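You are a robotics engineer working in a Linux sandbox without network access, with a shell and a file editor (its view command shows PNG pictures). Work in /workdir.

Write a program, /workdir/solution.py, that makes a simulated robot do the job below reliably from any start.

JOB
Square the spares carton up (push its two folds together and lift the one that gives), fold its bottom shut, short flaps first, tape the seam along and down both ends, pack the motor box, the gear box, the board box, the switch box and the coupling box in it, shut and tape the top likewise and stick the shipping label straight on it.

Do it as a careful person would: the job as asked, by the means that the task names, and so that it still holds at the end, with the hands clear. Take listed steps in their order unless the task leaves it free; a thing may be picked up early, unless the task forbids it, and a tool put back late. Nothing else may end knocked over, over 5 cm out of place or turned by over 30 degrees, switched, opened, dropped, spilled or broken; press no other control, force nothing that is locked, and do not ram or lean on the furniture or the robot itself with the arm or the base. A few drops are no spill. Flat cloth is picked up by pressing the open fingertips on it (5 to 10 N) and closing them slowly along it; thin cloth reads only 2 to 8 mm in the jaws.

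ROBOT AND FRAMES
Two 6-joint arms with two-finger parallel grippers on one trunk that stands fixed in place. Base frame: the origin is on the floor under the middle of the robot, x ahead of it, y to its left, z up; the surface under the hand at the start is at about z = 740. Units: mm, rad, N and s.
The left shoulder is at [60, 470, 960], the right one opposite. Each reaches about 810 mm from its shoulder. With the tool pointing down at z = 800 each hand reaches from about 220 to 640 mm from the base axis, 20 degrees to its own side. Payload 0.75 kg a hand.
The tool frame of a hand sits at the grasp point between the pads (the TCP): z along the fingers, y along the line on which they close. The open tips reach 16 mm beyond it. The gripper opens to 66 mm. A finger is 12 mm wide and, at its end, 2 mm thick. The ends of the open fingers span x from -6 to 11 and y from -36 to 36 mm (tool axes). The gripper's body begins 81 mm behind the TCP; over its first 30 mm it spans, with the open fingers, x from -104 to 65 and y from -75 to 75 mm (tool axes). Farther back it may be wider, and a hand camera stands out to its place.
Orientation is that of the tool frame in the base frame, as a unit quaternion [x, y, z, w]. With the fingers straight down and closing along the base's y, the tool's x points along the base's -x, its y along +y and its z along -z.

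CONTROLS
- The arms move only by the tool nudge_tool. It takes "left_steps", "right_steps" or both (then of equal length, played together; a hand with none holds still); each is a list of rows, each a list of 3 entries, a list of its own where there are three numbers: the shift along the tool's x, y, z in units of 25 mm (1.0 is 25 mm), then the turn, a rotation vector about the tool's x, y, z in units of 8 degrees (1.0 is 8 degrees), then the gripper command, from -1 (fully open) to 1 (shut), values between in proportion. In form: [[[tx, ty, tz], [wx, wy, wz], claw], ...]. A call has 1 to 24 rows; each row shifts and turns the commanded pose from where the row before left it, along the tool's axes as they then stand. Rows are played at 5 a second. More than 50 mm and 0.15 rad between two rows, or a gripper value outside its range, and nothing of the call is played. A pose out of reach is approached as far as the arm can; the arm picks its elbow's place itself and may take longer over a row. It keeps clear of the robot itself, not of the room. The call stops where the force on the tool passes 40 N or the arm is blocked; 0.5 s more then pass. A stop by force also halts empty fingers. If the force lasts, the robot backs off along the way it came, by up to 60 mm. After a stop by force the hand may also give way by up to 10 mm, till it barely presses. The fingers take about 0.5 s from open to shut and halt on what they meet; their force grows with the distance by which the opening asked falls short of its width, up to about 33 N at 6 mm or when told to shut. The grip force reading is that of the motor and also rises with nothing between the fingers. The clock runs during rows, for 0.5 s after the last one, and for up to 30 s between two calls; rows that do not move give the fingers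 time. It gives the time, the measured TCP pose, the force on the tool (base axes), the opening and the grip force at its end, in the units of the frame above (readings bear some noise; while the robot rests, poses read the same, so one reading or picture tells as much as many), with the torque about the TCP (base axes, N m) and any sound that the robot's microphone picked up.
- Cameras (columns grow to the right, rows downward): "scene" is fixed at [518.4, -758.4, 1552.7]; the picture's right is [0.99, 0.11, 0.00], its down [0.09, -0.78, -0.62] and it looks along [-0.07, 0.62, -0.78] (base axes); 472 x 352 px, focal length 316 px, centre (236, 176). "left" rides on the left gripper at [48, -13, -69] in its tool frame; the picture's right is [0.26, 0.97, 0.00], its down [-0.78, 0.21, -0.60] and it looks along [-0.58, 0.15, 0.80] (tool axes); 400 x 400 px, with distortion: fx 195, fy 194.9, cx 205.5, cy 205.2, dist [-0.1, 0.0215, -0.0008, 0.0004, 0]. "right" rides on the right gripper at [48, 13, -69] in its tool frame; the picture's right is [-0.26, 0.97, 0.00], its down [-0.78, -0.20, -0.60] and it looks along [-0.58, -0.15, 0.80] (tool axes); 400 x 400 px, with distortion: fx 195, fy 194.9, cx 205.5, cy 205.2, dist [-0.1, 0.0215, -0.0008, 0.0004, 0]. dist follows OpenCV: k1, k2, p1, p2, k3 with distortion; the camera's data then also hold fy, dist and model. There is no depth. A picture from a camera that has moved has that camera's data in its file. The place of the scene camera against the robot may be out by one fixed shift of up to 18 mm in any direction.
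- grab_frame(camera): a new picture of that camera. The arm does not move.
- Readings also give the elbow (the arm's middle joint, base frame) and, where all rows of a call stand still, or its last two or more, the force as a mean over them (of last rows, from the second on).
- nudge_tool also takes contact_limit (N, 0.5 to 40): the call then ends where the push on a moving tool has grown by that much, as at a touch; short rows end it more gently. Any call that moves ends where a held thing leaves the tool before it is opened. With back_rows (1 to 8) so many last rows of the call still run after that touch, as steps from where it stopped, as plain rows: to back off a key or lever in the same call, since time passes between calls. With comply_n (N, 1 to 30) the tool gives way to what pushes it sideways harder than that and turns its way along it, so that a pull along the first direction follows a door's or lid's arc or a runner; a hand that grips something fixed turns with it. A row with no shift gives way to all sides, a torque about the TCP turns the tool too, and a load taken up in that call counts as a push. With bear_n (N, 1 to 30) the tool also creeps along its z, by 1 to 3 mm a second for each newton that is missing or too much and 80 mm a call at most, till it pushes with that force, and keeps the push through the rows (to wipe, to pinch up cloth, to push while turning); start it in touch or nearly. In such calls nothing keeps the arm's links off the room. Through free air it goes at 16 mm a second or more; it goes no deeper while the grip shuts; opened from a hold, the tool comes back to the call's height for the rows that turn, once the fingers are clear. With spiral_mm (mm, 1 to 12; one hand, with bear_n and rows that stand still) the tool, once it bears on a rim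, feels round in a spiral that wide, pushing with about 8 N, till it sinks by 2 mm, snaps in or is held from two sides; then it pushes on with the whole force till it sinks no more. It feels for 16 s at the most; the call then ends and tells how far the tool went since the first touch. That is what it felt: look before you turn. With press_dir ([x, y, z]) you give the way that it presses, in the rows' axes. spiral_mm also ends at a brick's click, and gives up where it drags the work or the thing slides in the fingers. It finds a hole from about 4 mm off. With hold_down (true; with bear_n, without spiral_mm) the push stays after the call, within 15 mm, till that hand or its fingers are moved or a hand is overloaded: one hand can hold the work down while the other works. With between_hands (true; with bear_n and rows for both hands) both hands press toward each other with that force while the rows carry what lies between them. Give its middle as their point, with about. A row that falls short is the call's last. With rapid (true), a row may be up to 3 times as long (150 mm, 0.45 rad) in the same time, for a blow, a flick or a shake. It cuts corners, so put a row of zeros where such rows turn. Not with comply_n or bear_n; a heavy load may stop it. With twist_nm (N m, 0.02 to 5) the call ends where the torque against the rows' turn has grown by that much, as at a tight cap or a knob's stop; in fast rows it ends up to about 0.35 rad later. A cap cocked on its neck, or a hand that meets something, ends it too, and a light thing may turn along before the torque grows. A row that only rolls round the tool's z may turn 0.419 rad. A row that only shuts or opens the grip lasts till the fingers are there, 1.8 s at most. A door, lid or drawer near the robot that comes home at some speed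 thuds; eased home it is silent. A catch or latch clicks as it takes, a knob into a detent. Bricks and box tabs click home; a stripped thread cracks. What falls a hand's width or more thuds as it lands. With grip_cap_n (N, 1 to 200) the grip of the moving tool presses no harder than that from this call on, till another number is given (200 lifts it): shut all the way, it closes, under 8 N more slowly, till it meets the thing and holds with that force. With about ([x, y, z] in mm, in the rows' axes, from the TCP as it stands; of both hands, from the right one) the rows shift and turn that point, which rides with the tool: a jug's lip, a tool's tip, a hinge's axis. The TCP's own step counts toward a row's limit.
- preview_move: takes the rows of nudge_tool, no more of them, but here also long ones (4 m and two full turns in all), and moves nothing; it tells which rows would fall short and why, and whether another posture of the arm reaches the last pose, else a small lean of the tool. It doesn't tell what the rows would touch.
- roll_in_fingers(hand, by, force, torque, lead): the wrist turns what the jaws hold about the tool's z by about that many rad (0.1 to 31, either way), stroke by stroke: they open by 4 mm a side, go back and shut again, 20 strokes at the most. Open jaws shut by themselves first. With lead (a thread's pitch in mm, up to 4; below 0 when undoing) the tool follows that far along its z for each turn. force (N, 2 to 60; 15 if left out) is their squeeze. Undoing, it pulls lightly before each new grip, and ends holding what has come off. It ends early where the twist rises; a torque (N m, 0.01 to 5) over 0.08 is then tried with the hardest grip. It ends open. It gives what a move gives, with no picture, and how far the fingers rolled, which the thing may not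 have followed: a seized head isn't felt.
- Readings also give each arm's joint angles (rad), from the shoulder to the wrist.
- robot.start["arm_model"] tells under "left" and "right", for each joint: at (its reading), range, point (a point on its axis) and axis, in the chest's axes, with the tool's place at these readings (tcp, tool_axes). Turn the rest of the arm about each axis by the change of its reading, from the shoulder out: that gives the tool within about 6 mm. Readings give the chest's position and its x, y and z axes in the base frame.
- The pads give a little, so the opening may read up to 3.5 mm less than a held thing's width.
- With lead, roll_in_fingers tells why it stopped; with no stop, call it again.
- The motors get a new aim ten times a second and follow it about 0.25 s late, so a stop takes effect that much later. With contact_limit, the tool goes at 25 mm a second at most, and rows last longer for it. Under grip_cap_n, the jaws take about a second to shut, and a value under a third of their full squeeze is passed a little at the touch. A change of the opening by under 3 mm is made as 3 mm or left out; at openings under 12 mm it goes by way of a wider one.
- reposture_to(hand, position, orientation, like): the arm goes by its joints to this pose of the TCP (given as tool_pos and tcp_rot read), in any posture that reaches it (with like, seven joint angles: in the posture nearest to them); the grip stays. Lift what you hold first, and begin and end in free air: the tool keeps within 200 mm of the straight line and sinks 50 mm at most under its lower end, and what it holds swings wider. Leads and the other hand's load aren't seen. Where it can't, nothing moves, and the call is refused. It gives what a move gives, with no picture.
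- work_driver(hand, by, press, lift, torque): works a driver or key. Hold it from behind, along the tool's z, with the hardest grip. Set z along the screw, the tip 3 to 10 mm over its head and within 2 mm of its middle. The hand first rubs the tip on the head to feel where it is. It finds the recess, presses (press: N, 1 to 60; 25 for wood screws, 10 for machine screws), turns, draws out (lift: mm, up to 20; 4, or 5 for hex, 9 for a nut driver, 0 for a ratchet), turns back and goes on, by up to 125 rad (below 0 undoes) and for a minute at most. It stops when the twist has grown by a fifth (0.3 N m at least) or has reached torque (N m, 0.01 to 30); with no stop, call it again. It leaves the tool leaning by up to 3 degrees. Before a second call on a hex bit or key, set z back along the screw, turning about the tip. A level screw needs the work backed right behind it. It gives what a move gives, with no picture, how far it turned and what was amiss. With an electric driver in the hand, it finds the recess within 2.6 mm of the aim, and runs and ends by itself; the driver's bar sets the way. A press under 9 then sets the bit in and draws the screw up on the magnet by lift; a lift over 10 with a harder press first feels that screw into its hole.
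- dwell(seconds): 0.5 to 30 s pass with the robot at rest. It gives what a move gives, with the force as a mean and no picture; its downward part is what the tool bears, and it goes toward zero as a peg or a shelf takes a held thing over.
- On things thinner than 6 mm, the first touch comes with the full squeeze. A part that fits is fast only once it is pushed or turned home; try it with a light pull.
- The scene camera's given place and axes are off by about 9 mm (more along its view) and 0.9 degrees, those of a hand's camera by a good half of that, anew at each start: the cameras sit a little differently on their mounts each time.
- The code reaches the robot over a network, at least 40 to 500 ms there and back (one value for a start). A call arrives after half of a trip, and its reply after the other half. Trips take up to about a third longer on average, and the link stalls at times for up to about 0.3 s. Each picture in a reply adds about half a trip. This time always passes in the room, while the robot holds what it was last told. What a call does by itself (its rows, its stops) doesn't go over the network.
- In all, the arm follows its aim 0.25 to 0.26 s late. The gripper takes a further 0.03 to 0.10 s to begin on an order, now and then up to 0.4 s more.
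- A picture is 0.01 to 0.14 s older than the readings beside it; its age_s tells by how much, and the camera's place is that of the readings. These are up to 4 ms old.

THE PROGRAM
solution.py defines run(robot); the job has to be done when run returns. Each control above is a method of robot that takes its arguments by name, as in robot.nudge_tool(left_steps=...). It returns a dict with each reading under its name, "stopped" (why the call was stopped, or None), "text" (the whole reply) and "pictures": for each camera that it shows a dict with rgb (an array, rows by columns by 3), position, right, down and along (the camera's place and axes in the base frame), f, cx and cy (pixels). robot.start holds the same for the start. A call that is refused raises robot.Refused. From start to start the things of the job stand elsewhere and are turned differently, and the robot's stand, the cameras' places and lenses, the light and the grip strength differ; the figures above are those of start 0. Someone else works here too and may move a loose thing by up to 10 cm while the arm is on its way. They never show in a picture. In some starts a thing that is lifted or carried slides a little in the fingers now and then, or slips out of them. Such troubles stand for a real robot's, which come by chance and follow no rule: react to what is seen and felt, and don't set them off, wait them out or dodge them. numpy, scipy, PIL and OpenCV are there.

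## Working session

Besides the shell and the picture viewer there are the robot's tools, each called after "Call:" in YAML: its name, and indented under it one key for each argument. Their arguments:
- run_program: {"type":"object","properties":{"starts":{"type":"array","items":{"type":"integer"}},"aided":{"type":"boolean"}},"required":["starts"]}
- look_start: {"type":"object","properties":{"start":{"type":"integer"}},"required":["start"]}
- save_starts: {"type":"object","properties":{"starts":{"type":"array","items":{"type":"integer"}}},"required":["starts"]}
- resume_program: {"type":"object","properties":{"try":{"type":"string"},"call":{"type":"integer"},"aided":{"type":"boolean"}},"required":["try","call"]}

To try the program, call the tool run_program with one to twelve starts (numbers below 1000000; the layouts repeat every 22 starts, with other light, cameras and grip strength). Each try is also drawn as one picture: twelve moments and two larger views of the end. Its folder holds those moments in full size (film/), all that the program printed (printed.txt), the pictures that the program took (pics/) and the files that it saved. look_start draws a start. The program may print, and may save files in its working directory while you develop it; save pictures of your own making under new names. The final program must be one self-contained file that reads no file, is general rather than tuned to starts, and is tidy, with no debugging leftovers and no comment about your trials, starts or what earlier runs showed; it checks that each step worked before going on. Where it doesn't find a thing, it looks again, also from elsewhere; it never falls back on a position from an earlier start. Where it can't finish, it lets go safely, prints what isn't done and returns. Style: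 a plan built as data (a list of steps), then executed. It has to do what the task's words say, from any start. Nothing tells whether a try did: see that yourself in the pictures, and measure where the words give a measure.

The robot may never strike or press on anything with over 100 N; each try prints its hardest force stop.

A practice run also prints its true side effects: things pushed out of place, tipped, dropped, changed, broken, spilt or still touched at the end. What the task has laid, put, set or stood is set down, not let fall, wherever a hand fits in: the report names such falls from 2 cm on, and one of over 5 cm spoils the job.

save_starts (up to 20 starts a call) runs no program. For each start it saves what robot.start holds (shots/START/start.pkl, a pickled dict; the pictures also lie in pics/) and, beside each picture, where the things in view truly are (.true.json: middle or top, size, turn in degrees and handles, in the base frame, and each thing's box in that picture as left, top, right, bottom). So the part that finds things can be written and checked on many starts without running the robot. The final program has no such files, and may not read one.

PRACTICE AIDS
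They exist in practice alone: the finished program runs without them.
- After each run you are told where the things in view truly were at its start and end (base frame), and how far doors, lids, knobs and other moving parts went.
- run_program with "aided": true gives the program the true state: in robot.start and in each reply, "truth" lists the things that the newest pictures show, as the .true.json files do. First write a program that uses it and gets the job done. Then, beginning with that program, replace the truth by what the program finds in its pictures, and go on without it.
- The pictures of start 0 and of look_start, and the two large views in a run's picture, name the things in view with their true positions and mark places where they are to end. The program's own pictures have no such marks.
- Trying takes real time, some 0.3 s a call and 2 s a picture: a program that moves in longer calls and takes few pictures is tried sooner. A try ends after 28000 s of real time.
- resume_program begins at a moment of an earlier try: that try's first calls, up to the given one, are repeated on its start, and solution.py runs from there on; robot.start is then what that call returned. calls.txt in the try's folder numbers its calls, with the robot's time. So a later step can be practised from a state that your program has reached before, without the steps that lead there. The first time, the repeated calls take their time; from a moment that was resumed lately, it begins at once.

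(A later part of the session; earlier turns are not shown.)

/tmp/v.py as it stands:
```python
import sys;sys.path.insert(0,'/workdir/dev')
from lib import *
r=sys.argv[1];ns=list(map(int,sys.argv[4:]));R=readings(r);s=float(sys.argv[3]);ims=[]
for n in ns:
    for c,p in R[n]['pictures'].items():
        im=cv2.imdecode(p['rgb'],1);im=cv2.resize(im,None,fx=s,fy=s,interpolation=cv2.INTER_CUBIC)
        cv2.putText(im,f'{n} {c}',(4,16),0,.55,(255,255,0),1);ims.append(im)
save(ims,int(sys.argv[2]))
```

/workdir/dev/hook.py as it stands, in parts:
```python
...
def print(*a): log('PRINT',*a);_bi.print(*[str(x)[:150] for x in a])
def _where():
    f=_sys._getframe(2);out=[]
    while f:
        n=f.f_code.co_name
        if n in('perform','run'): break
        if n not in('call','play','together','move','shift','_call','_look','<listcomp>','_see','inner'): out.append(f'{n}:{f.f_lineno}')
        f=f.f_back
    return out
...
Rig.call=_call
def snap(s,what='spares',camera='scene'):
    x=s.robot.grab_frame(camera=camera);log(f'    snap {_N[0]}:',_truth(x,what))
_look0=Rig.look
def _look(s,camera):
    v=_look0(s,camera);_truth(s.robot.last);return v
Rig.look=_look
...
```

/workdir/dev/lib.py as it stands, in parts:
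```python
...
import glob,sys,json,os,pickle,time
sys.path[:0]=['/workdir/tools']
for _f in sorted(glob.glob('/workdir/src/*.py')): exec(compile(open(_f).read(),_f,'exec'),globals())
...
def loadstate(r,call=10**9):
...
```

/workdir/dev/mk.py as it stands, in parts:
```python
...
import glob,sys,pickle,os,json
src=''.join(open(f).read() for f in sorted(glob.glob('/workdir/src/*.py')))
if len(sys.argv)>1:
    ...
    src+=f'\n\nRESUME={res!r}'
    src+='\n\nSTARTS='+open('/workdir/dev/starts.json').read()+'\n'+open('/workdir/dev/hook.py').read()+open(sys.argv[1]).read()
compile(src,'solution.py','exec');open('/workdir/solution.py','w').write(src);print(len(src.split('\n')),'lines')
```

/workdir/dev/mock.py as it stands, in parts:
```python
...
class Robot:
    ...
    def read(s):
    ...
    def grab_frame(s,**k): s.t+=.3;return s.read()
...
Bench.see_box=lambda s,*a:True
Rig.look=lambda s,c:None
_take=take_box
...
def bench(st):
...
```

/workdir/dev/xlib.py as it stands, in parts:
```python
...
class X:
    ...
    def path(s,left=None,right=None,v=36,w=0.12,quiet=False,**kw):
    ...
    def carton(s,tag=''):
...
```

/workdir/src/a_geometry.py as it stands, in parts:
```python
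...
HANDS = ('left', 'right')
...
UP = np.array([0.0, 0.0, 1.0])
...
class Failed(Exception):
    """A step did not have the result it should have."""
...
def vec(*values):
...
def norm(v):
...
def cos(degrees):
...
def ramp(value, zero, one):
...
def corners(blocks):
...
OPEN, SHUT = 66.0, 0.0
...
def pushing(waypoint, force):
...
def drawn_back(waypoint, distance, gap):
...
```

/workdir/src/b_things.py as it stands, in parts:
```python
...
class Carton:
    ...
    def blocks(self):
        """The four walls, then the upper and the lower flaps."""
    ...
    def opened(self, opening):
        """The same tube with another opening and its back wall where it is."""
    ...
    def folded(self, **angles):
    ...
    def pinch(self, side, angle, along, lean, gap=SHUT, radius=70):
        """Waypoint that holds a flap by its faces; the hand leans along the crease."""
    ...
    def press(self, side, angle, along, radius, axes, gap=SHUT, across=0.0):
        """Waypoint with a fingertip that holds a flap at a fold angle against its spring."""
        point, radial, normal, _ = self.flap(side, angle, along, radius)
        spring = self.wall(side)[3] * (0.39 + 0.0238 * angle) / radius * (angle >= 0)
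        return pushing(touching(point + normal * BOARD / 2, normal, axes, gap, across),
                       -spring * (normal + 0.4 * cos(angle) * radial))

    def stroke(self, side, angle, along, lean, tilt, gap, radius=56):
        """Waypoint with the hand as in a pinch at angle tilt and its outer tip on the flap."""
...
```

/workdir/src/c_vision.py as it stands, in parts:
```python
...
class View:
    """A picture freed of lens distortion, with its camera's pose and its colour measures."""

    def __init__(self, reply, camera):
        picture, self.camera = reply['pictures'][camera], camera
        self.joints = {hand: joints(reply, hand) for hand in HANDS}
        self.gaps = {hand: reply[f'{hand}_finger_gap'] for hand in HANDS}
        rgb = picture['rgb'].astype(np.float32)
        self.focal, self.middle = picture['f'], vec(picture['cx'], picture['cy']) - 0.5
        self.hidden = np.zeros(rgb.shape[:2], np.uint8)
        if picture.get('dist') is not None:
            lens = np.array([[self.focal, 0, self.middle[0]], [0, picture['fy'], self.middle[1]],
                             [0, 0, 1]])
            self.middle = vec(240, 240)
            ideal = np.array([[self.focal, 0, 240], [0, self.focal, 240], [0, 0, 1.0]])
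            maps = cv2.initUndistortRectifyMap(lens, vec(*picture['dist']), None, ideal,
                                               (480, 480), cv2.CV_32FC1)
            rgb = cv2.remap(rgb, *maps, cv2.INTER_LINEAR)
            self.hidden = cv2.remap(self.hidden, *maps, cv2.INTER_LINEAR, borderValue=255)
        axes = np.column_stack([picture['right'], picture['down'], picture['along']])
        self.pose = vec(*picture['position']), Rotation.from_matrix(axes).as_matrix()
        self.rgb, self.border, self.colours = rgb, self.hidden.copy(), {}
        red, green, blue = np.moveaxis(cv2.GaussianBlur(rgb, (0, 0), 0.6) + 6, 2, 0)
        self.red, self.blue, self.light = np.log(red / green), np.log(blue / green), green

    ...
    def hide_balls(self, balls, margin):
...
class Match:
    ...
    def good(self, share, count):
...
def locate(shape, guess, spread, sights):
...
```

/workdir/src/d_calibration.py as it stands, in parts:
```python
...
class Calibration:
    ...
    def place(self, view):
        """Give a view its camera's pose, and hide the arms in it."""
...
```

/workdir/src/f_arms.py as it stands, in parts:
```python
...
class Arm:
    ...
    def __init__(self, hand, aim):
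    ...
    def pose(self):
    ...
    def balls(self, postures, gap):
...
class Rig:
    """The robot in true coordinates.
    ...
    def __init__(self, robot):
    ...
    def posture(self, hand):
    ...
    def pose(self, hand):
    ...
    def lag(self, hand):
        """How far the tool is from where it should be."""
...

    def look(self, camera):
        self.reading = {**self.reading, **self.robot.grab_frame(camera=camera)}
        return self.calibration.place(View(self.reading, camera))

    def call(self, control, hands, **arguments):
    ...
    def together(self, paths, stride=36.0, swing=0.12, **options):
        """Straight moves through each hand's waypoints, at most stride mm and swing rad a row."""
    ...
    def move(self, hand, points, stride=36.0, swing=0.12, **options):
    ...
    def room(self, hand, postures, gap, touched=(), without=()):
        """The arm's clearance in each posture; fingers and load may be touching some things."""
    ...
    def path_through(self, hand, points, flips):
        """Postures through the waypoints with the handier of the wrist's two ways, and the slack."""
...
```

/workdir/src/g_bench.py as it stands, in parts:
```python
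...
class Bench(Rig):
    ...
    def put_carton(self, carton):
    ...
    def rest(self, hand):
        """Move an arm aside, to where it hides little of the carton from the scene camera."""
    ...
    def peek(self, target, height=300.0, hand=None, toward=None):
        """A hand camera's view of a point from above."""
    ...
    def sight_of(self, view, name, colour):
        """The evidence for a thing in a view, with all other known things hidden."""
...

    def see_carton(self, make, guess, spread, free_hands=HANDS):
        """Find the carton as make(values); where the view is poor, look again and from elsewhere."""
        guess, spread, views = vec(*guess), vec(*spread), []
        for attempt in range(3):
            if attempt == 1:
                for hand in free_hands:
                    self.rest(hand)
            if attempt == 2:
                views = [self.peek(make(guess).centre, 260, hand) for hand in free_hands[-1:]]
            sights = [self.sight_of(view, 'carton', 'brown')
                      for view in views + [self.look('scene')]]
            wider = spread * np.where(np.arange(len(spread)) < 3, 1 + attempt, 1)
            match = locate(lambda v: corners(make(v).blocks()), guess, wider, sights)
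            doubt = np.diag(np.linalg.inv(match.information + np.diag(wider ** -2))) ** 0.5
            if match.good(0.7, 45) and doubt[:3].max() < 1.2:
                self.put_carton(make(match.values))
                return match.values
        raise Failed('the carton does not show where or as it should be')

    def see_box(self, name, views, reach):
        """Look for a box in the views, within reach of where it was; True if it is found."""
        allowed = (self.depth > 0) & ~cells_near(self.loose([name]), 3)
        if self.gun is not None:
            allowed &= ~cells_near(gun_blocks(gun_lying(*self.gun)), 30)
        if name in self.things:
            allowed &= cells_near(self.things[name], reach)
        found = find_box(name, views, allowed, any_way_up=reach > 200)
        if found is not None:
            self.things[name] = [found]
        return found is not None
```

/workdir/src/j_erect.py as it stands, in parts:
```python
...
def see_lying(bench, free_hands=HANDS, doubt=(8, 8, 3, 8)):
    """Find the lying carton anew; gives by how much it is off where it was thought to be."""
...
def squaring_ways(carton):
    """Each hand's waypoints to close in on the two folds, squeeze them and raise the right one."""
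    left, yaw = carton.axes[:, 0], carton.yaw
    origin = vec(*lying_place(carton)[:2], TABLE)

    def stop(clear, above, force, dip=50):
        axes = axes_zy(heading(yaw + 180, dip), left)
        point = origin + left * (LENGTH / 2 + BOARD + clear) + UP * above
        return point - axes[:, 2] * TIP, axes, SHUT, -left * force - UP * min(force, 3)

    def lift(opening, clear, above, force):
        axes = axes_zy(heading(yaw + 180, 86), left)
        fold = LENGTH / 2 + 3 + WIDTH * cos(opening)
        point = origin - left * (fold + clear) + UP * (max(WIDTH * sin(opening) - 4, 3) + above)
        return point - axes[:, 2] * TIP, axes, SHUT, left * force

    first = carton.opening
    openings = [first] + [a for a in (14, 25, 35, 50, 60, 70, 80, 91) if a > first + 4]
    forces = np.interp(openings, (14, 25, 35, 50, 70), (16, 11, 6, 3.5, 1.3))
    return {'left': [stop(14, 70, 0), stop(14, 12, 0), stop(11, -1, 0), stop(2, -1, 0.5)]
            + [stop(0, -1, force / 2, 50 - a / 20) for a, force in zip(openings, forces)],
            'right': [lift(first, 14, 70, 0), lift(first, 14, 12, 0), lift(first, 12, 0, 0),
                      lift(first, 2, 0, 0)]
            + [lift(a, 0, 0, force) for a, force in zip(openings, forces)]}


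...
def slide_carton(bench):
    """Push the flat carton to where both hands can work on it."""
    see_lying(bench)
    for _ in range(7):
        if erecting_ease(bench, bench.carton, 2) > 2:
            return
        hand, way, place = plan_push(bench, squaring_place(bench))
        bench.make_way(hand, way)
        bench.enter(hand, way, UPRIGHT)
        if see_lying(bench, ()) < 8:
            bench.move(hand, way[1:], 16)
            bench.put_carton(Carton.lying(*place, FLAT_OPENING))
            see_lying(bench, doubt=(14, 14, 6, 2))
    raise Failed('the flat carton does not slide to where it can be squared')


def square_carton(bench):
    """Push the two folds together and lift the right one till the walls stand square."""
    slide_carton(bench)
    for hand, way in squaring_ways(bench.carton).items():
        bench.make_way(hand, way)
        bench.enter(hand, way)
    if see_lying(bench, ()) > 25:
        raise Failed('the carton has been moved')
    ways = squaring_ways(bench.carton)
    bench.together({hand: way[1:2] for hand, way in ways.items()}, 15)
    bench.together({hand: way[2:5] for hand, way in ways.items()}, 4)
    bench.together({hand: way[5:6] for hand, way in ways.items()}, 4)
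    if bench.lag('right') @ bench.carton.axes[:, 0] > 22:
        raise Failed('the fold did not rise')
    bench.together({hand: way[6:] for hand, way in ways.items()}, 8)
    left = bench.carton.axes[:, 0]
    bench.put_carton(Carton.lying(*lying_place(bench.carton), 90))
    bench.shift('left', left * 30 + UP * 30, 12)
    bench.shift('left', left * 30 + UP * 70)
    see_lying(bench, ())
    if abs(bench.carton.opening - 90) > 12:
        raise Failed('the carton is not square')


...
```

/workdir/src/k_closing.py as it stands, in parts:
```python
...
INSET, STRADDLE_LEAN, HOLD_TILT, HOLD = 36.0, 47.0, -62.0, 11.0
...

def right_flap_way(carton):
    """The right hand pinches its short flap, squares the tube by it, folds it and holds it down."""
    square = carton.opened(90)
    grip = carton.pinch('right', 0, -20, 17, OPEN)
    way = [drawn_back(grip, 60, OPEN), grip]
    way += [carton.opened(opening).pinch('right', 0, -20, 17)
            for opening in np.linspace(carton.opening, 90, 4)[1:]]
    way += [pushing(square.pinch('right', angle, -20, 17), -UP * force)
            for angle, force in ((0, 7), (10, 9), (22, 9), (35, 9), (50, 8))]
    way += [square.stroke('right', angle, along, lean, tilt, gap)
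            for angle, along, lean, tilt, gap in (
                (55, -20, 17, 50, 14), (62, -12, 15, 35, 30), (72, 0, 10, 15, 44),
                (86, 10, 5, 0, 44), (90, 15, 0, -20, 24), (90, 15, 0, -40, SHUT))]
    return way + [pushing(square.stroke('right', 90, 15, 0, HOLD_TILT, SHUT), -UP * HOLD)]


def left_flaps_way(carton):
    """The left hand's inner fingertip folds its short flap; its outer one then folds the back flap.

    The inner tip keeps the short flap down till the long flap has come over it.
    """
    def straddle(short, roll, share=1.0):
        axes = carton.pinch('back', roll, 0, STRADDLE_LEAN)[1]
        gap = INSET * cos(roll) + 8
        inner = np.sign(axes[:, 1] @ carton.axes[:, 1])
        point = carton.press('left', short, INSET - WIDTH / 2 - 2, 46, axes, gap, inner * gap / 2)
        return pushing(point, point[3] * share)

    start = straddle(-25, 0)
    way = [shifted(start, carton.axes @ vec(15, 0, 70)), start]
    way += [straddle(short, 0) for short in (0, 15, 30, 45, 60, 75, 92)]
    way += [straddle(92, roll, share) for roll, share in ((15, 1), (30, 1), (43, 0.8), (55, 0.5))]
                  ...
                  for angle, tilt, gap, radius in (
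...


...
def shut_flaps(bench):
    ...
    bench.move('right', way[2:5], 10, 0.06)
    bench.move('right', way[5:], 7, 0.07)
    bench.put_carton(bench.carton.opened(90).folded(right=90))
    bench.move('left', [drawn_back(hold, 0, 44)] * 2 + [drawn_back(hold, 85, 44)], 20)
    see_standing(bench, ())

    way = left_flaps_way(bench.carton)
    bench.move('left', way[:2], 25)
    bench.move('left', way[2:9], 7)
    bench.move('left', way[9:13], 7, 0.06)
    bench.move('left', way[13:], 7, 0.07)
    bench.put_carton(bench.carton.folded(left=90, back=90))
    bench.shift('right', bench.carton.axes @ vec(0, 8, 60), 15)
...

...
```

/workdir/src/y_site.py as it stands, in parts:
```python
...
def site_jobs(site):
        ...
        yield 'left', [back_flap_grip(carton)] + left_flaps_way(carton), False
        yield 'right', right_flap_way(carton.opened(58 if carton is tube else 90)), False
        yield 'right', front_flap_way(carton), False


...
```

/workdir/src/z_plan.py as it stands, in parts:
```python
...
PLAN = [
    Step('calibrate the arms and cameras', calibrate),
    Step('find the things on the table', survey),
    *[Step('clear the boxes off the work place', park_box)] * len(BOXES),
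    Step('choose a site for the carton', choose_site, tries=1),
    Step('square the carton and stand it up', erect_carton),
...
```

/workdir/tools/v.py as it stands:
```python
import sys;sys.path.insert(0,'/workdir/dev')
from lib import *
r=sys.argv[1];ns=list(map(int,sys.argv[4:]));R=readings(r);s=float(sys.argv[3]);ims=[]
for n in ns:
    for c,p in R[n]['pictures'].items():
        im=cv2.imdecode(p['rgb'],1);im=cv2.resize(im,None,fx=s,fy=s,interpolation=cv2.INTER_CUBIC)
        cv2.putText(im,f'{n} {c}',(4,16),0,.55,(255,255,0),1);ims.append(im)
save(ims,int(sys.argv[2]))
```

```bash
cd /workdir && sed -n 60,133p src/d_calibration.py; cat src/e_survey.py
```

```text
        self.adopt(np.zeros(30))

    def adopt(self, z):
        self.z = z
        self.offset = {hand: z[6 * i:6 * i + 6] * JOINT_DOUBT for i, hand in enumerate(HANDS)}
        self.mount = {hand: nudged(self.told[hand], z[12 + 6 * i:18 + 6 * i] * MOUNT_DOUBT)
                      for i, hand in enumerate(HANDS)}
        self.scene = nudged(self.told['scene'], z[24:30] * SCENE_DOUBT)

    def camera(self, view):
        """The true pose of the camera that took a view."""
        if view.camera == 'scene':
            return self.scene
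        hand = view.camera
        return compose(forward(hand, view.joints[hand] + self.offset[hand]), self.mount[hand])

    def place(self, view):
        """Give a view its camera's pose, and hide the arms in it."""
        view.pose, view.hidden, view.colours = self.camera(view), view.border.copy(), {}
        doubt = 1 if self.z.any() else 3
        for hand in HANDS:
            q, gap = view.joints[hand] + self.offset[hand], view.gaps[hand]
            if hand == view.camera:
                position, axes = forward(hand, q)
                pieces = [np.vstack([finger, finger[4:] - UP * 14]) for finger in fingers(gap)]
                view.hide_pieces([position + piece @ axes.T for piece in pieces], 5 * doubt)
            else:
                view.hide_balls(arm_balls(hand, q, hand_balls(hand, gap)), 5 * doubt)
        return view

    def finger_gauge(self, hand, views):
        """The hand camera's mount, from the fingers: they alone are colourless in every view."""
        chroma = np.max([np.linalg.norm(np.diff(view.rgb), axis=2) for view in views], axis=0)
        merged = copy.copy(views[0])
        merged.rgb = np.dstack([np.minimum(chroma, 90), 0 * chroma, 0 * chroma])
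        merged.pose, merged.hidden = self.told[hand], merged.border
        beyond = ramp(chroma, 14, 28)
        pose, match = find_camera(Sight(merged, 1 - beyond, beyond), fingers(merged.gaps[hand]),
                                  MOUNT_DOUBT, (28, 14, 7, 4, 2))
        if not match.good(0.3, 60):
            raise Failed(f'the {hand} camera does not see its fingers')
        return pose_gauge(pose, match, vec(0.3, 0.3, 0.3, 0.004, 0.004, 0.004))

    def solve(self, views, flat):
        """Fit all errors to views of the flat carton; gives the carton's x, y and yaw."""
        mounts = {hand: self.finger_gauge(hand, [view for view in views if view.camera == hand])
                  for hand in HANDS}
        for reaches in ((36, 18, 9, 4, 3), (10, 5, 3, 2), (4, 2)):
            gauges = []
            for view in views:
                view.pose = self.camera(view)
                pose, match = find_camera(Sight.of(view, 'card'), flat_carton(flat),
                                          vec(25, 25, 25, 0.08, 0.08, 0.08), reaches)
                slop = vec(1, 1, 1, 0.002, 0.002, 0.002) * (0.1 if view.camera == 'scene' else 1)
                if match.good(0.4, 40):
                    gauges.append((view, pose_gauge(pose, match, slop)))
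            assumed = vec(*flat[:2], 0), yawed(flat[2])

            def errors(z):
                self.adopt(z[:30])
                x, y, yaw = flat + z[30:]
                back = compose(assumed, invert((vec(x, y, 0), yawed(yaw))))
                seen = [gauge(compose(back, self.camera(view))) for view, gauge in gauges]
                seen += [mounts[hand](self.mount[hand]) for hand in HANDS]
                return np.concatenate([e / (1 + e @ e / 30) ** 0.25 for e in seen]
                                      + [z[:30], z[30:] / 30])

            z = least_squares(errors, np.r_[self.z, 0, 0, 0], method='lm', xtol=1e-3, ftol=1e-4).x
            self.adopt(z[:30])
            flat = flat + z[30:]
        used = [view.camera for view, _ in gauges]
        if min(used.count(hand) for hand in HANDS) < 3 or 'scene' not in used:
            raise Failed('too few clear views of the flat carton')
        return flat


# ------------------------------------------------------------------ survey

CELL = 5.0
GRID = np.stack(np.meshgrid(np.arange(150, 900, CELL), np.arange(-1200, 700, CELL),
                            indexing='ij'), axis=-1)


def top_view(views, colour, height):
    """Map of how much a colour is seen at each GRID cell, at a height over the table."""
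    total, weight = np.zeros(GRID.shape[:2]), np.full(GRID.shape[:2], 0.02)
    for view in views:
        rays = vec(*GRID[0, 0], TABLE + height) - view.pose[0]
        lens = np.array([[view.focal, 0, view.middle[0]], [0, view.focal, view.middle[1]],
                         [0, 0, 1]])
        warp = lens @ view.pose[1].T @ np.column_stack([(0, CELL, 0), (CELL, 0, 0), rays])
        shown, seen = (cv2.warpPerspective(image.astype(np.float32), warp, GRID.shape[1::-1],
                                           flags=cv2.INTER_LINEAR | cv2.WARP_INVERSE_MAP)
                       for image in (view.hidden == 0, view.colour(colour)))
        x, y = GRID[:, :1, 0] - view.pose[0][0], GRID[:1, :, 1] - view.pose[0][1]
        distance = np.sqrt(x * x + y * y + rays[2] ** 2)
        ahead = view.pose[1][0, 2] * x + view.pose[1][1, 2] * y + view.pose[1][2, 2] * rays[2] > 0
        trust = np.maximum(-rays[2] / distance - 0.25, 0) * 500 / distance * (shown > 0.99) * ahead
        total += trust * seen
        weight += trust
    return total / weight


def smooth(chart, width):
    return cv2.GaussianBlur(chart, (0, 0), width / CELL / 3)


def peak(chart):
    index = np.unravel_index(chart.argmax(), chart.shape)
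    return GRID[index], chart[index]


def cells_near(blocks, distance):
    """Mask of the cells within a distance of the blocks' footprints."""
    mask = np.ones(GRID.shape[:2], np.uint8)
    for points in corners(blocks):
        cells = np.rint((points[:, :2] - GRID[0, 0]) / CELL).astype(np.int32)
        cv2.fillConvexPoly(mask, cv2.convexHull(cells[:, ::-1].copy()), 0)
    return cv2.distanceTransform(mask, cv2.DIST_L2, 5) * CELL <= distance


def cell_value(chart, points):
    index = (np.asarray(points)[..., :2] - GRID[0, 0]) / CELL
    return map_coordinates(chart, np.moveaxis(np.atleast_2d(index), -1, 0), float, 1)


def largest_patch(mask):
    _, labels, stats, _ = cv2.connectedComponentsWithStats(mask.astype(np.uint8))
    return labels == 1 + stats[1:, cv2.CC_STAT_AREA].argmax() if mask.any() else mask


def table_depth(bare):
    """How far each cell lies inside the table's edge (below 0: outside it)."""
    patch = cv2.morphologyEx((bare > 0.55).astype(np.uint8), cv2.MORPH_OPEN, np.ones((8, 8)))
    if patch.sum() * CELL ** 2 < 1e5:
        raise Failed('the table is not in view')
    top = np.zeros(patch.shape, np.uint8)
    cv2.fillConvexPoly(top, cv2.convexHull(cv2.findNonZero(patch)), 1)
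    return (cv2.distanceTransform(top, cv2.DIST_L2, 5)
            - cv2.distanceTransform(1 - top, cv2.DIST_L2, 5)) * CELL


def best_views(views, point, count):
    """The views that show a point unhidden, from nearest and from most steeply above."""
    def merit(view):
        ray = view.pose[0] - point
        around = view.project(point + 35 * np.array([heading(a) for a in range(0, 360, 45)]))
        shown = (view.sample(view.hidden, around, 1) == 0).mean()
        return shown ** 3 * view.focal * ray[2] / (ray @ ray)
    return [view for view in sorted(views, key=merit, reverse=True)[:count] if merit(view) > 0.03]


def find_flat_carton(views):
    patch = largest_patch((top_view(views, 'card', 10) > 0.5) & (GRID[..., 0] < 720))
    if patch.sum() * CELL ** 2 < 2e4:
        raise Failed('no flat carton in view')
    guess = np.r_[GRID[patch].mean(0) + (0, WIDTH / 2), 90]
    match = locate(flat_carton, guess, (45, 45, 18), [Sight.of(view, 'card') for view in views])
    if not match.good(0.4, 40):
        raise Failed('the flat carton does not show clearly')
    return match.values


def find_gun(views, allowed):
    """The lying tape gun's x, y and yaw, or None."""
    red = top_view(views, 'red', 50) * allowed
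    ring = smooth(top_view(views, 'tape', 50), 130)
    hub, strength = peak(smooth(red, 60) * ring)
    views = best_views(views, vec(*hub, TABLE + 50), 2)
    if strength < 0.03 or not views:
        return None
    yaw = max(range(0, 360, 5), key=lambda a: cell_value(
        red, [hub - heading(a + 10)[:2] * r for r in range(80, 190, 10)]).sum())
    guess = np.r_[hub - (yawed(yaw) @ ROLL)[:2], yaw]
    match = locate(lambda v: gun_red_parts(gun_lying(*v)), guess, (10, 10, 6),
                   [Sight.of(view, 'red') for view in views])
    return match.values if match.good(0.5, 30) else None


def find_label(views, allowed):
    """The label's x, y and yaw on its feeder, or None."""
    dark = top_view(views, 'dark', 65) * allowed
    centre, strength = peak(smooth(top_view(views, 'white', FEEDER_SIZE[2]) * allowed, 70)
                            * smooth(dark, 150))
    views = best_views(views, vec(*centre, TABLE + FEEDER_SIZE[2]), 2)
    if strength < 0.03 or not views:
        return None
    match = locate(lambda v: [corners(label_block(*v))], np.r_[centre, 0], (10, 10, 20),
                   [Sight.of(view, 'white') for view in views])
    return match.values if match.good(0.5, 25) else None


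def find_leaflet(views, bare, depth):
    """A block round the leaflet that stands at the back of the table, in a list."""
    white = (smooth(top_view(views, 'white', 0), 90) > 0.3) & (bare < 0.15)
    white &= (GRID[..., 0] > 550) & (depth > 100).any(0)
    patch = largest_patch(cv2.morphologyEx(white.astype(np.uint8), cv2.MORPH_OPEN, np.ones((9, 9))))
    if patch.sum() * CELL ** 2 < 1.5e4:
        return []
    centre, size, angle = cv2.minAreaRect(GRID[patch].astype(np.float32))
    return [box_block(size + (270,), *centre, angle)]


def box_sight(view, colour):
    other = np.max([view.colour(name) for name in ('table', 'card', 'blue', 'yellow', 'green', 'red')
                    if name != colour], axis=0)
    inside = np.maximum(view.colour(colour), view.colour('pale') * (1 - other))
    inside = cv2.morphologyEx(inside, cv2.MORPH_CLOSE, np.ones((5, 5)))
    return Sight(view, inside, 1 - inside)


def find_box(name, views, allowed, any_way_up=False):
    """A box's block, or None."""
    colour, size = BOXES[name]
    chart = top_view(views, colour, size[2] * 0.8)
    chart = smooth(chart * allowed, 40) - 0.7 * smooth(chart, 150)
    chart *= ramp(smooth(top_view(views, 'table', size[2] / 2), 25), 0.7, 0.1)
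    chart *= ramp(smooth(top_view(views, 'table', 0), 200), 0, 0.35)
    sizes = [size] + any_way_up * [(size[0], size[2], size[1]), (size[1], size[2], size[0])]
    for _ in range(5):
        centre, strength = peak(chart)
        near = best_views(views, vec(*centre, TABLE + size[2]), 2)
        if strength < 0.12 or not near:
            return None
        sights, found = [box_sight(view, colour) for view in near], []
        for s in sizes:
            match = locate(lambda v: [corners(box_block(s, *v))], np.r_[centre, 0], (9, 9, 60),
                           sights)
            if match.good(0.55, 18):
                found.append((match.agreeing / match.total, box_block(s, *match.values)))
        if found:
            return max(found, key=lambda f: f[0])[1]
        chart[np.linalg.norm(GRID - centre, axis=2) < 45] = 0
    return None
```

```bash
cd /workdir && python - <<'EOF'
import re
def sub(f,a,b,c=1):
    s=open(f).read();assert a in s,(f,a);open(f,'w').write(s.replace(a,b) if c==0 else s.replace(a,b,c))
sub('src/c_vision.py',"def __init__(self, reply, camera):","def __init__(self, reply, camera, shrink=1):")
sub('src/c_vision.py',"""            self.middle = vec(240, 240)
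            ideal = np.array([[self.focal, 0, 240], [0, self.focal, 240], [0, 0, 1.0]])
            maps = cv2.initUndistortRectifyMap(lens, vec(*picture['dist']), None, ideal,
                                               (480, 480), cv2.CV_32FC1)
            rgb = cv2.remap(rgb, *maps, cv2.INTER_LINEAR)
""","""            half = 240 // shrink
            self.focal, self.middle = self.focal / shrink, vec(half, half)
            ideal = np.array([[self.focal, 0, half], [0, self.focal, half], [0, 0, 1.0]])
            maps = cv2.initUndistortRectifyMap(lens, vec(*picture['dist']), None, ideal,
                                               (2 * half, 2 * half), cv2.CV_32FC1)
            rgb = cv2.remap(cv2.blur(rgb, (2 * shrink - 1,) * 2), *maps, cv2.INTER_LINEAR)
""")
sub('src/f_arms.py',"""    def look(self, camera):
        self.reading = {**self.reading, **self.robot.grab_frame(camera=camera)}
        return self.calibration.place(View(self.reading, camera))
""","""    def look(self, camera, shrink=1):
        self.reading = {**self.reading, **self.robot.grab_frame(camera=camera)}
        view = self.calibration.place(View(self.reading, camera, shrink))
        for hand, arm in self.arms.items():
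            view.hide_balls(arm.balls(self.posture(hand), SHUT)[:len(arm.held)], 8)
        return view
""")
s=open('src/g_bench.py').read()
i=s.index("    def see_carton");j=s.index("    def see_box")
s=s[:i]+'''    def see_carton(self, make, guess, spread, free_hands=HANDS):
        """Find the carton as make(values); where the view is poor, look again and from elsewhere."""
        guess, spread = vec(*guess), vec(*spread)
        centre, views = make(guess).centre, []
        for attempt in range(3):
            if attempt == 1:
                for hand in free_hands:
                    self.rest(hand)
                views = [self.look(hand, 2) for hand in HANDS if hand not in free_hands
                         and not len(self.arms[hand].held)
                         and norm(self.pose(hand)[0] - centre) < 330]
            if attempt == 2:
                views += [self.peek(centre, 260, hand) for hand in free_hands[-1:]]
            sights = [self.sight_of(view, 'carton', 'brown')
                      for view in views + [self.look('scene')]]
            wider = spread * np.where(np.arange(len(spread)) < 3, 1 + attempt, 1)
            match = locate(lambda v: corners(make(v).blocks()), guess, wider, sights)
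            doubt = np.diag(np.linalg.inv(match.information + np.diag(wider ** -2))) ** 0.5
            last_word = attempt >= 1 + bool(free_hands)
            if match.good(0.7 - 0.05 * attempt, 45) and doubt[:3].max() < 1.2 + 3 * last_word:
                self.put_carton(make(match.values))
                return match.values
        raise Failed('the carton does not show where or as it should be')

'''+s[j:]
open('src/g_bench.py','w').write(s)
sub('src/b_things.py',"(0.39 + 0.0238 * angle)","(0.45 + 0.007 * angle)")
sub('dev/hook.py',"""def _look(s,camera):
    v=_look0(s,camera)""","""def _look(s,camera,*a):
    v=_look0(s,camera,*a)""")
sub('dev/mock.py',"Rig.look=lambda s,c:None","Rig.look=lambda s,*c:None")
sub('src/j_erect.py',"""    bench.together({hand: way[5:6] for hand, way in ways.items()}, 4)
    if bench.lag('right') @ bench.carton.axes[:, 0] > 22:
        raise Failed('the fold did not rise')
    bench.together({hand: way[6:] for hand, way in ways.items()}, 8)
""","""    bench.together({hand: way[5:6] for hand, way in ways.items()}, 4)
    bench.together({hand: way[6:8] for hand, way in ways.items()}, 8)
    if bench.lag('right') @ bench.carton.axes[:, 0] < -20:
        raise Failed('the fold did not rise')
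    bench.together({hand: way[8:] for hand, way in ways.items()}, 8)
""")
sub('src/j_erect.py',"(16, 11, 6, 3.5, 1.3)","(18, 13, 7, 3.5, 1.3)")
sub('src/j_erect.py',"""    see_lying(bench, ())
    if abs(bench.carton.opening - 90) > 12:""","""    see_lying(bench, (), (10, 10, 6, 8))
    if abs(bench.carton.opening - 90) > 15:""")
s=open('src/k_closing.py').read()
i=s.index("def right_flap_way");j=s.index("def left_flaps_way")
s=s[:i]+'''def right_flap_way(carton):
    """The right hand pinches its short flap, squares the tube by it and folds it half way."""
    square = carton.opened(91)
    grip = carton.pinch('right', 0, -20, 17, OPEN)
    way = [drawn_back(grip, 60, OPEN), grip]
    way += [carton.opened(opening).pinch('right', 0, -20, 17)
            for opening in np.linspace(carton.opening, 91, 4)[1:]]
    return way + [pushing(square.pinch('right', angle, -20, 17), -UP * force)
                  for angle, force in ((0, 7), (10, 9), (22, 9), (35, 9), (50, 8))]


def right_hold_way(carton):
    """From there its outer fingertip strokes the flap down, and the finger lies down on it."""
    way = [carton.stroke('right', angle, along, lean, tilt, gap)
           for angle, along, lean, tilt, gap in (
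               (55, -20, 17, 50, 14), (62, -16, 15, 35, 34), (72, -8, 10, 15, 50),
               (86, 0, 5, 0, 50), (92, 0, 0, -20, 24), (92, 0, 0, -40, SHUT))]
    return way + [pushing(carton.stroke('right', 92, 0, 0, HOLD_TILT, SHUT), -UP * HOLD)]


'''+s[j:]
s=s.replace("gap = INSET * cos(roll) + 8","gap = INSET * cos(roll) + 8 + 6 * ramp(roll, 30, 0)")
i=s.index("    bench.move('right', way[5:], 7, 0.07)");j=s.index("    bench.move('left', way[9:13]")
s=s[:i]+'''    bench.move('right', way[5:], 7, 0.07)
    bench.put_carton(bench.carton.opened(90).folded(right=50))
    bench.move('left', [drawn_back(hold, 0, 44)] * 2 + [drawn_back(hold, 85, 44)], 20)

    way = left_flaps_way(bench.carton)
    bench.move('left', way[:2], 25)
    bench.move('left', way[2:9], 7)
    bench.move('right', right_hold_way(bench.carton), 7, 0.07)
'''+s[j:]
s=s.replace("bench.carton.folded(left=90, back=90)","bench.carton.folded(left=90, right=90, back=90)")
open('src/k_closing.py','w').write(s)
sub('src/y_site.py',"yield 'right', right_flap_way(carton.opened(58 if carton is tube else 90)), False","yield 'right', (right_flap_way(carton.opened(54 if carton is tube else 90))\n                        + right_hold_way(carton)), False")
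EOF
cat > /tmp/t20.py <<'EOF'
import sys;sys.path.insert(0,'/workdir/dev')
from lib import *
b=loadstate('066_start0',169);c=b.carton;sq=c.opened(90)
def pp(h,w): return b.path_through(h,w,(False,))[0]
R=pp('right',right_flap_way(c));b.arms['right'].aim=R[-1];b.arms['right'].gap=0
L=pp('left',left_flaps_way(sq)[:9]);print(b.room('left',L,50,without=b.things))
b.arms['left'].aim=L[-1];b.arms['left'].gap=50
print(b.room('right',pp('right',right_hold_way(sq)),50,without=b.things))
EOF
python /tmp/t20.py; sed -n '/^def shut_flaps/,$p' src/k_closing.py
```

```text
[ 98.7  99.6 102.2  99.6  82.5  72.5  64.   54.4  43.2  33.7  26.8]
[ 20.8  24.2  30.4  39.3  45.6  53.2  65.   74.1  84.3  95.7 102.9 108.2 113.5 119.2 121.6 124.5 127.8]
def shut_flaps(bench):
    """Fold the upper flaps, the short ones first; the left hand is left holding them shut."""
    see_standing(bench)
    hold = back_flap_grip(bench.carton, OPEN)
    way = [drawn_back(hold, 70, OPEN), hold] + left_flaps_way(bench.carton.opened(90))
    bench.make_way('left', way)
    bench.enter('left', way)
    bench.enter('right', right_flap_way(bench.carton))
    if see_standing(bench, ()) > 20:
        raise Failed('the carton has been moved')
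    hold, way = back_flap_grip(bench.carton, OPEN), right_flap_way(bench.carton)
    pinch_flap(bench, 'left', hold)
    bench.move('left', [pushing(back_flap_grip(bench.carton), -UP * 6)], 8)
    pinch_flap(bench, 'right', way[1])
    bench.move('right', way[2:5], 10, 0.06)
    bench.move('right', way[5:], 7, 0.07)
    bench.put_carton(bench.carton.opened(90).folded(right=50))
    bench.move('left', [drawn_back(hold, 0, 44)] * 2 + [drawn_back(hold, 85, 44)], 20)

    way = left_flaps_way(bench.carton)
    bench.move('left', way[:2], 25)
    bench.move('left', way[2:9], 7)
    bench.move('right', right_hold_way(bench.carton), 7, 0.07)
    bench.move('left', way[9:13], 7, 0.06)
    bench.move('left', way[13:], 7, 0.07)
    bench.put_carton(bench.carton.folded(left=90, right=90, back=90))
    bench.shift('right', bench.carton.axes @ vec(0, 8, 60), 15)
    see_standing(bench, ())

    way = front_flap_way(bench.carton)
    bench.enter('right', way)
    bench.move('right', way[1:2], 20)
    bench.move('right', way[2:], 8)
    bench.put_carton(bench.carton.folded(front=90))
    bench.move('left', seam_hold(bench.carton), 7, 0.06)
    bench.shift('right', UP * 20, 8)
    bench.shift('right', UP * 70)
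    see_standing(bench, ())
```

```bash
cd /workdir && cat > tools/e.py <<'EOF'
def sub(f,a,b,c=1):
    f=f if '/' in f else [x for x in __import__('glob').glob('/workdir/src/*.py') if x.split('/')[-1].startswith(f)][0]
    s=open(f).read();assert a in s,(f,a);open(f,'w').write(s.replace(a,b) if c==0 else s.replace(a,b,c))
def between(f,a,b,new):
    f=f if '/' in f else [x for x in __import__('glob').glob('/workdir/src/*.py') if x.split('/')[-1].startswith(f)][0]
    s=open(f).read();i=s.index(a);j=s.index(b,i) if b else len(s);open(f,'w').write(s[:i]+new+s[j:])
EOF
python - <<'EOF'
import sys;sys.path.insert(0,'/workdir/tools')
from e import *
sub('j',"""    bench.together({hand: way[6:8] for hand, way in ways.items()}, 8)
    if bench.lag('right') @ bench.carton.axes[:, 0] < -20:
        raise Failed('the fold did not rise')
""","""    if bench.lag('right') @ bench.carton.axes[:, 0] > 28:
        raise Failed('the finger slid off the fold')
    bench.together({hand: way[6:8] for hand, way in ways.items()}, 8)
    if bench.lag('right') @ bench.carton.axes[:, 0] < -18:
        raise Failed('the fold did not rise')
""")
sub('dev/hook.py',"def snap(s,","""SPLIT={};CAM={}
_tog0=Rig.together
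def _tog(s,paths,*a,**k):
    n=next((SPLIT[x.split(':')[0]] for x in _where() if x.split(':')[0] in SPLIT),0);L=len(next(iter(paths.values())))
    if not n: return _tog0(s,paths,*a,**k)
    for i in range(0,L,n):
        _tog0(s,{h:list(w)[i:i+n] for h,w in paths.items()},*a,**k);snap(s)
        for h in paths:
            if h in CAM: s.robot.grab_frame(camera=CAM[h])
Rig.together=_tog
def snap(s,""")
sub('dev/hook.py',"'_see','inner'","'_see','inner','_tog'")
EOF
cat > dev/x4.py <<'EOF'
SPLIT['shut_flaps']=2;CAM['left']='left'
PLAN[:]=PLAN[-1:]
EOF
python dev/mk.py dev/x4.py 066_start0 169
```

```text
2206 lines
```

Call:
resume_program:
  try: "066_start0"
  call: 169
  aided: true

```text
start 0: the program ran to its end; ended at 434 s after 65 calls; force stops 0; side effects: none; picture: runs/067_start0/film.png
truly, at the start (base frame, mm): spares carton middle [420.0, -255.0, 742.0], turned -71.0 degrees; motor box middle [376.0, -40.0, 763.0], turned -94.0 degrees; spares carton inside top [378.0, -269.0, 828.0], turned -71.0 degrees; gear box middle [441.0, 102.0, 756.0], turned 21.0 degrees; board box middle [501.0, -26.0, 751.0], turned -78.0 degrees; switch box middle [379.0, 196.0, 753.0], turned 48.0 degrees; coupling box middle [593.0, -156.0, 755.0], turned 106.0 degrees; shipping label middle [557.0, 163.0, 815.0], turned -75.0 degrees; spares carton left bottom flap middle [323.0, -251.0, 749.0], turned to 0.0 degrees (shut 90.0, open 0.0); spares carton left wall middle [408.0, -221.0, 749.0], turned to 2.0 degrees (shut 90.0, open 0.0); spares carton front bottom flap middle [331.0, -286.0, 742.0], turned to 0.0 degrees (shut 90.0, open 0.0); spares carton left top flap middle [493.0, -192.0, 749.0], turned to 0.0 degrees (shut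 90.0, open 0.0); spares carton front top flap middle [508.0, -223.0, 742.0], turned to 0.0 degrees (shut 90.0, open 0.0); spares carton back bottom flap middle [388.0, -446.0, 752.0], turned to 0.0 degrees (shut 90.0, open 0.0); spares carton back wall middle [476.0, -415.0, 752.0], turned to 178.0 degrees (shut 90.0, open 0.0); label feeder middle [582.0, 169.0, 777.0], turned -75.0 degrees
truly, at the end (base frame, mm): spares carton middle [390.0, -444.0, 862.0], turned 16.0 degrees; motor box middle [370.0, -794.0, 763.0], turned 134.0 degrees; gear box middle [479.0, -904.0, 756.0], turned -46.0 degrees; board box middle [369.0, -915.0, 751.0], turned -145.0 degrees; switch box middle [642.0, -774.0, 753.0], turned -28.0 degrees; coupling box middle [492.0, -776.0, 755.0], turned 145.0 degrees; shipping label middle [557.0, 163.0, 815.0], turned -75.0 degrees; spares carton right top flap middle [516.0, -501.0, 982.0], turned to 0.2 degrees (shut 90.0, open 0.0); spares carton right wall middle [492.0, -415.0, 982.0], turned to 80.8 degrees (shut 90.0, open 0.0); spares carton front top flap middle [417.0, -534.0, 862.0], turned to 1.4 degrees (shut 90.0, open 0.0); spares carton right bottom flap middle [470.0, -341.0, 952.0], turned to 44.7 degrees (shut 90.0, open 0.0); spares carton front bottom flap middle [361.0, -355.0, 863.0], turned to -3.8 degrees (shut 90.0, open 0.0); spares carton back top flap middle [583.0, -486.0, 862.0], turned to -0.2 degrees (shut 90.0, open 0.0); spares carton back wall middle [557.0, -396.0, 862.0], turned to 99.2 degrees (shut 90.0, open 0.0); spares carton left top flap middle [480.0, -512.0, 743.0], turned to 1.2 degrees (shut 90.0, open 0.0); spares carton back bottom flap middle [535.0, -305.0, 861.0], turned to -6.3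 degrees (shut 90.0, open 0.0)
truly, parts that move: spares carton left bottom flap turns from 90 (shut) to 0 (open) degrees: 0 at the start, -5.9 to 66.5 on the way, 35.8 at the end; spares carton left wall turns from 90 (shut) to 0 (open) degrees: 2 at the start, 2 to 91.7 on the way, 86.6 at the end; spares carton front bottom flap turns from 90 (shut) to 0 (open) degrees: 0 at the start, -8.4 to 0 on the way, -3.8 at the end; spares carton left top flap turns from 90 (shut) to 0 (open) degrees: 0 at the start, -1.4 to 1.2 on the way, 1.2 at the end; spares carton front top flap turns from 90 (shut) to 0 (open) degrees: 0 at the start, 0 to 4.1 on the way, 1.4 at the end; spares carton back bottom flap turns from 90 (shut) to 0 (open) degrees: 0 at the start, -30.8 to 6.9 on the way, -6.3 at the end; spares carton back wall turns from 90 (shut) to 0 (open) degrees: 178 at the start, 88.3 to 178 on the way, 99.2 at the end; spares carton back top flap turns from 90 (shut) to 0 (open) degrees: 0 at the start, -6.7 to 0.8 on the way, -0.2 at the end
trouble in "fold the bottom shut": stopped in row 8 (left hand): the held thing left the tool; the commanded pose is now the measured one
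not done: fold the bottom shut
```

```bash
cd /workdir; dev/p 067 170 | sed 's/shut_flaps://; s/ g0.0//' | cut -c1-150 | head -70
```

```text
/workdir/runs/067_start0
START 0
resumed; lags [array([ 1.2,  1.2, -1.7]), array([ 0.8, -0.4, -0.3])]
== fold the bottom shut () call 169 t351
  #170 see [ 440.  -140.6  122.    51.4] -> [ 439.9 -140.4  122.    51.3] front [ 353.8 -131.6  877.5] | truth  [352, -135, 876] y-58.0 t90; backW 127
  #173 see [ 439.9 -140.4  122.    51.3] -> [ 440.  -139.9  121.9   51.9] front [ 353.8 -131.7  877.5] | truth  [352, -135, 876] y-58.0 t90; backW 127
#174 t358 pinch_flap:1789 1899 | l lag(-2,1,-1) r0 g65.8 F(0,0,0) est(-1,2,-1) rd19
    snap 175:  [352, -135, 876] y-58.0 t90; backW 127; leftW 53; rightW 53
#177 t361 grip:1138 pinch_flap:1790 | l lag(-1,1,-1) r0 g2.5 F(0,0,0) est(0,0,0) rd15
#178 t362 1900 | l lag(-1,0,-2) r0 g2.5 F(0,0,-6) est(1,-1,-6) rd13
    snap 179:  [350, -135, 876] y-58.0 t90; backW 128; leftW 52; rightW 52
#181 t364 pinch_flap:1789 1901 | r lag(0,-1,2) r0 g66.1 F(0,0,0) est(1,1,-1) rd5
    snap 182:  [350, -135, 876] y-58.0 t90; backW 128; leftW 52; rightW 52
#183 t367 grip:1138 pinch_flap:1790 | r lag(1,-1,-1) r0 g2.5 F(0,0,0) est(-1,0,1) rd11
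#184 t369 1902 | r lag(1,1,0) r0 g2.5 F(0,0,0) est(1,0,1) rd10
    snap 185:  [359, -207, 877] y-58.0 t90; backW 103; leftB -3; leftW 77; rightW 77
#186 t371 1902 | r lag(0,2,0) r0 g2.5 F(0,0,0) est(1,0,1) rd12
    snap 187:  [374, -241, 878] y-58.0 t90; backW 91; leftB -6; leftW 89; rightW 89
#188 t374 1903 | r lag(-1,0,0) r0 g2.5 F(0,0,-9) est(1,0,-9) rd16
    snap 189:  [373, -242, 876] y-58.0 t90; backW 91; leftB -6; leftW 89; rightB 9; rightW 89
#190 t376 1903 | r lag(1,3,-2) r0 g2.5 F(0,0,-9) est(1,0,-7) rd16
    snap 191:  [375, -241, 876] y-58.0 t90; backW 91; leftB -5; leftW 89; rightB 36; rightW 89
#192 t378 1903 | r lag(1,3,-3) r1 g2.5 F(0,0,-8) est(-1,-1,-6) rd12
    snap 193:  [375, -241, 876] y-58.0 t90; backW 91; leftB -5; leftW 89; rightB 52; rightW 89
#194 t380 1905 | l lag(1,0,0) r0 g44.2 F(0,0,0) est(0,0,1) rd4
    snap 195:  [371, -243, 876] y-56.0 t90; backW 92; leftW 88; rightB 52; rightW 88
#197 t383 1905 | l lag(2,0,-2) r0 g44.2 F(0,0,0) est(-1,1,1) rd16
    snap 198:  [370, -244, 876] y-56.0 t90; backW 93; leftW 87; rightB 53; rightW 87
#200 t386 1908 | l lag(-1,0,0) r0 g50.1 F(0,0,0) est(1,-1,0) rd4
    snap 201:  [370, -244, 876] y-56.0 t90; backW 93; leftW 87; rightB 53; rightW 87
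#203 t388 1909 | l lag(0,2,-5) r1 g50.1 F(1,-2,-1) est(0,-1,-1) rd19
    snap 204:  [368, -249, 879] y-54.0 t90; backB -4; backW 95; leftB 7; leftW 85; rightB 54; rightW 85
#206 t391 1909 | l lag(-5,0,-3) r1 g50.4 F(1,-1,-3) est(3,-3,-3) rd25
    snap 207:  [361, -262, 883] y-48.0 t89; backB -13; backW 101; leftB 14; leftW 79; rightB 55; rightW 79
#209 t394 1909 | l lag(-5,-2,5) r1 g50.4 F(0,0,-4) est(4,-4,-6) rd25
    snap 210:  [359, -262, 882] y-48.0 t89; backB -15; backT -2; backW 102; frontB -6; leftB 34; leftW 78; rightB 56; rightW 78
#212 t396 1909 | l lag(-6,-2,12) r1 g50.4 F(0,0,-4) est(7,-8,-9) rd21
    snap 213:  [358, -262, 880] y-47.0 t90; backB -16; backT -2; backW 103; frontB -7; leftB 38; leftW 77; rightB 56; rightW 77
#215 t399 1910 | r lag(11,-18,3) r2 g35.0 F(0,1,-3) est(-5,5,-2) rd7
    snap 216:  [359, -263, 876] y-47.0 t90; backB -14; backT -2; backW 103; frontB -8; leftB 38; leftW 77; rightB 51; rightW 77
#217 t403 1910 | r lag(21,-17,21) r4 g48.7 F(0,0,-3) est(-4,5,-11) rd16
    snap 218:  [355, -267, 876] y-47.0 t90; backB -18; backT -6; backW 103; frontB -8; leftB 38; leftW 77; rightB 58; rightW 77
#219 t406 1910 | r lag(17,-12,24) r4 F(0,0,-3) est(-5,4,-14) rd21
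    snap 220:  [354, -269, 876] y-48.0 t90; backB -26; backT -7; backW 103; frontB -8; leftB 38; leftW 77; rightB 67; rightW 77
#221 t409 1910 | r lag(16,-11,21) r4 F(0,0,-11) est(-6,3,-19) rd30
    snap 222:  [354, -269, 876] y-48.0 t90; backB -31; backT -7; backW 102; frontB -7; leftB 38; leftW 78; rightB 70; rightW 78
#223 t412 1911 | l lag(-2,0,10) r10 g44.0 F(0,0,-4) est(3,-3,-3) rd23
    snap 224:  [355, -269, 875] y-49.0 t89; backB -20; backW 100; frontB -8; leftB 49; leftW 80; rightB 68; rightW 80
#226 t416 1911 | l lag(22,15,22) r7 g49.0 F(0,0,-2) est(-4,-1,-4) rd20
    snap 227:  [372, -260, 875] y-58.0 t90; backB 7; backW 90; leftB 66; leftW 90; rightB 71; rightW 90
#229 STOP ['1912'] stopped in row 8 (left hand): the held thing left the tool; the commanded pose i [-5.  12.6  0.4]
PRINT trouble in "fold the bottom shut": stopped in row 8 (left hand): the held thing left the tool; the commanded pose is now the measured one
#230 t422 back_off:2052 | l lag(-3,-1,17) r2 g36.1 F(0,0,0) est(1,0,-6) rd18
#233 t430 back_off:2052 | r lag(5,-12,26) r3 g30.2 F(0,0,0) est(-2,4,-14) rd21
   cpu 1 site [ 452.6 -194.1  119.6]
MARK 234
PRINT not done: fold the bottom shut
```

```bash
cd /workdir && python tools/v.py 067 4 1.0 202 205 208 211 201 204 207 210
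```

```text
(no output)
```

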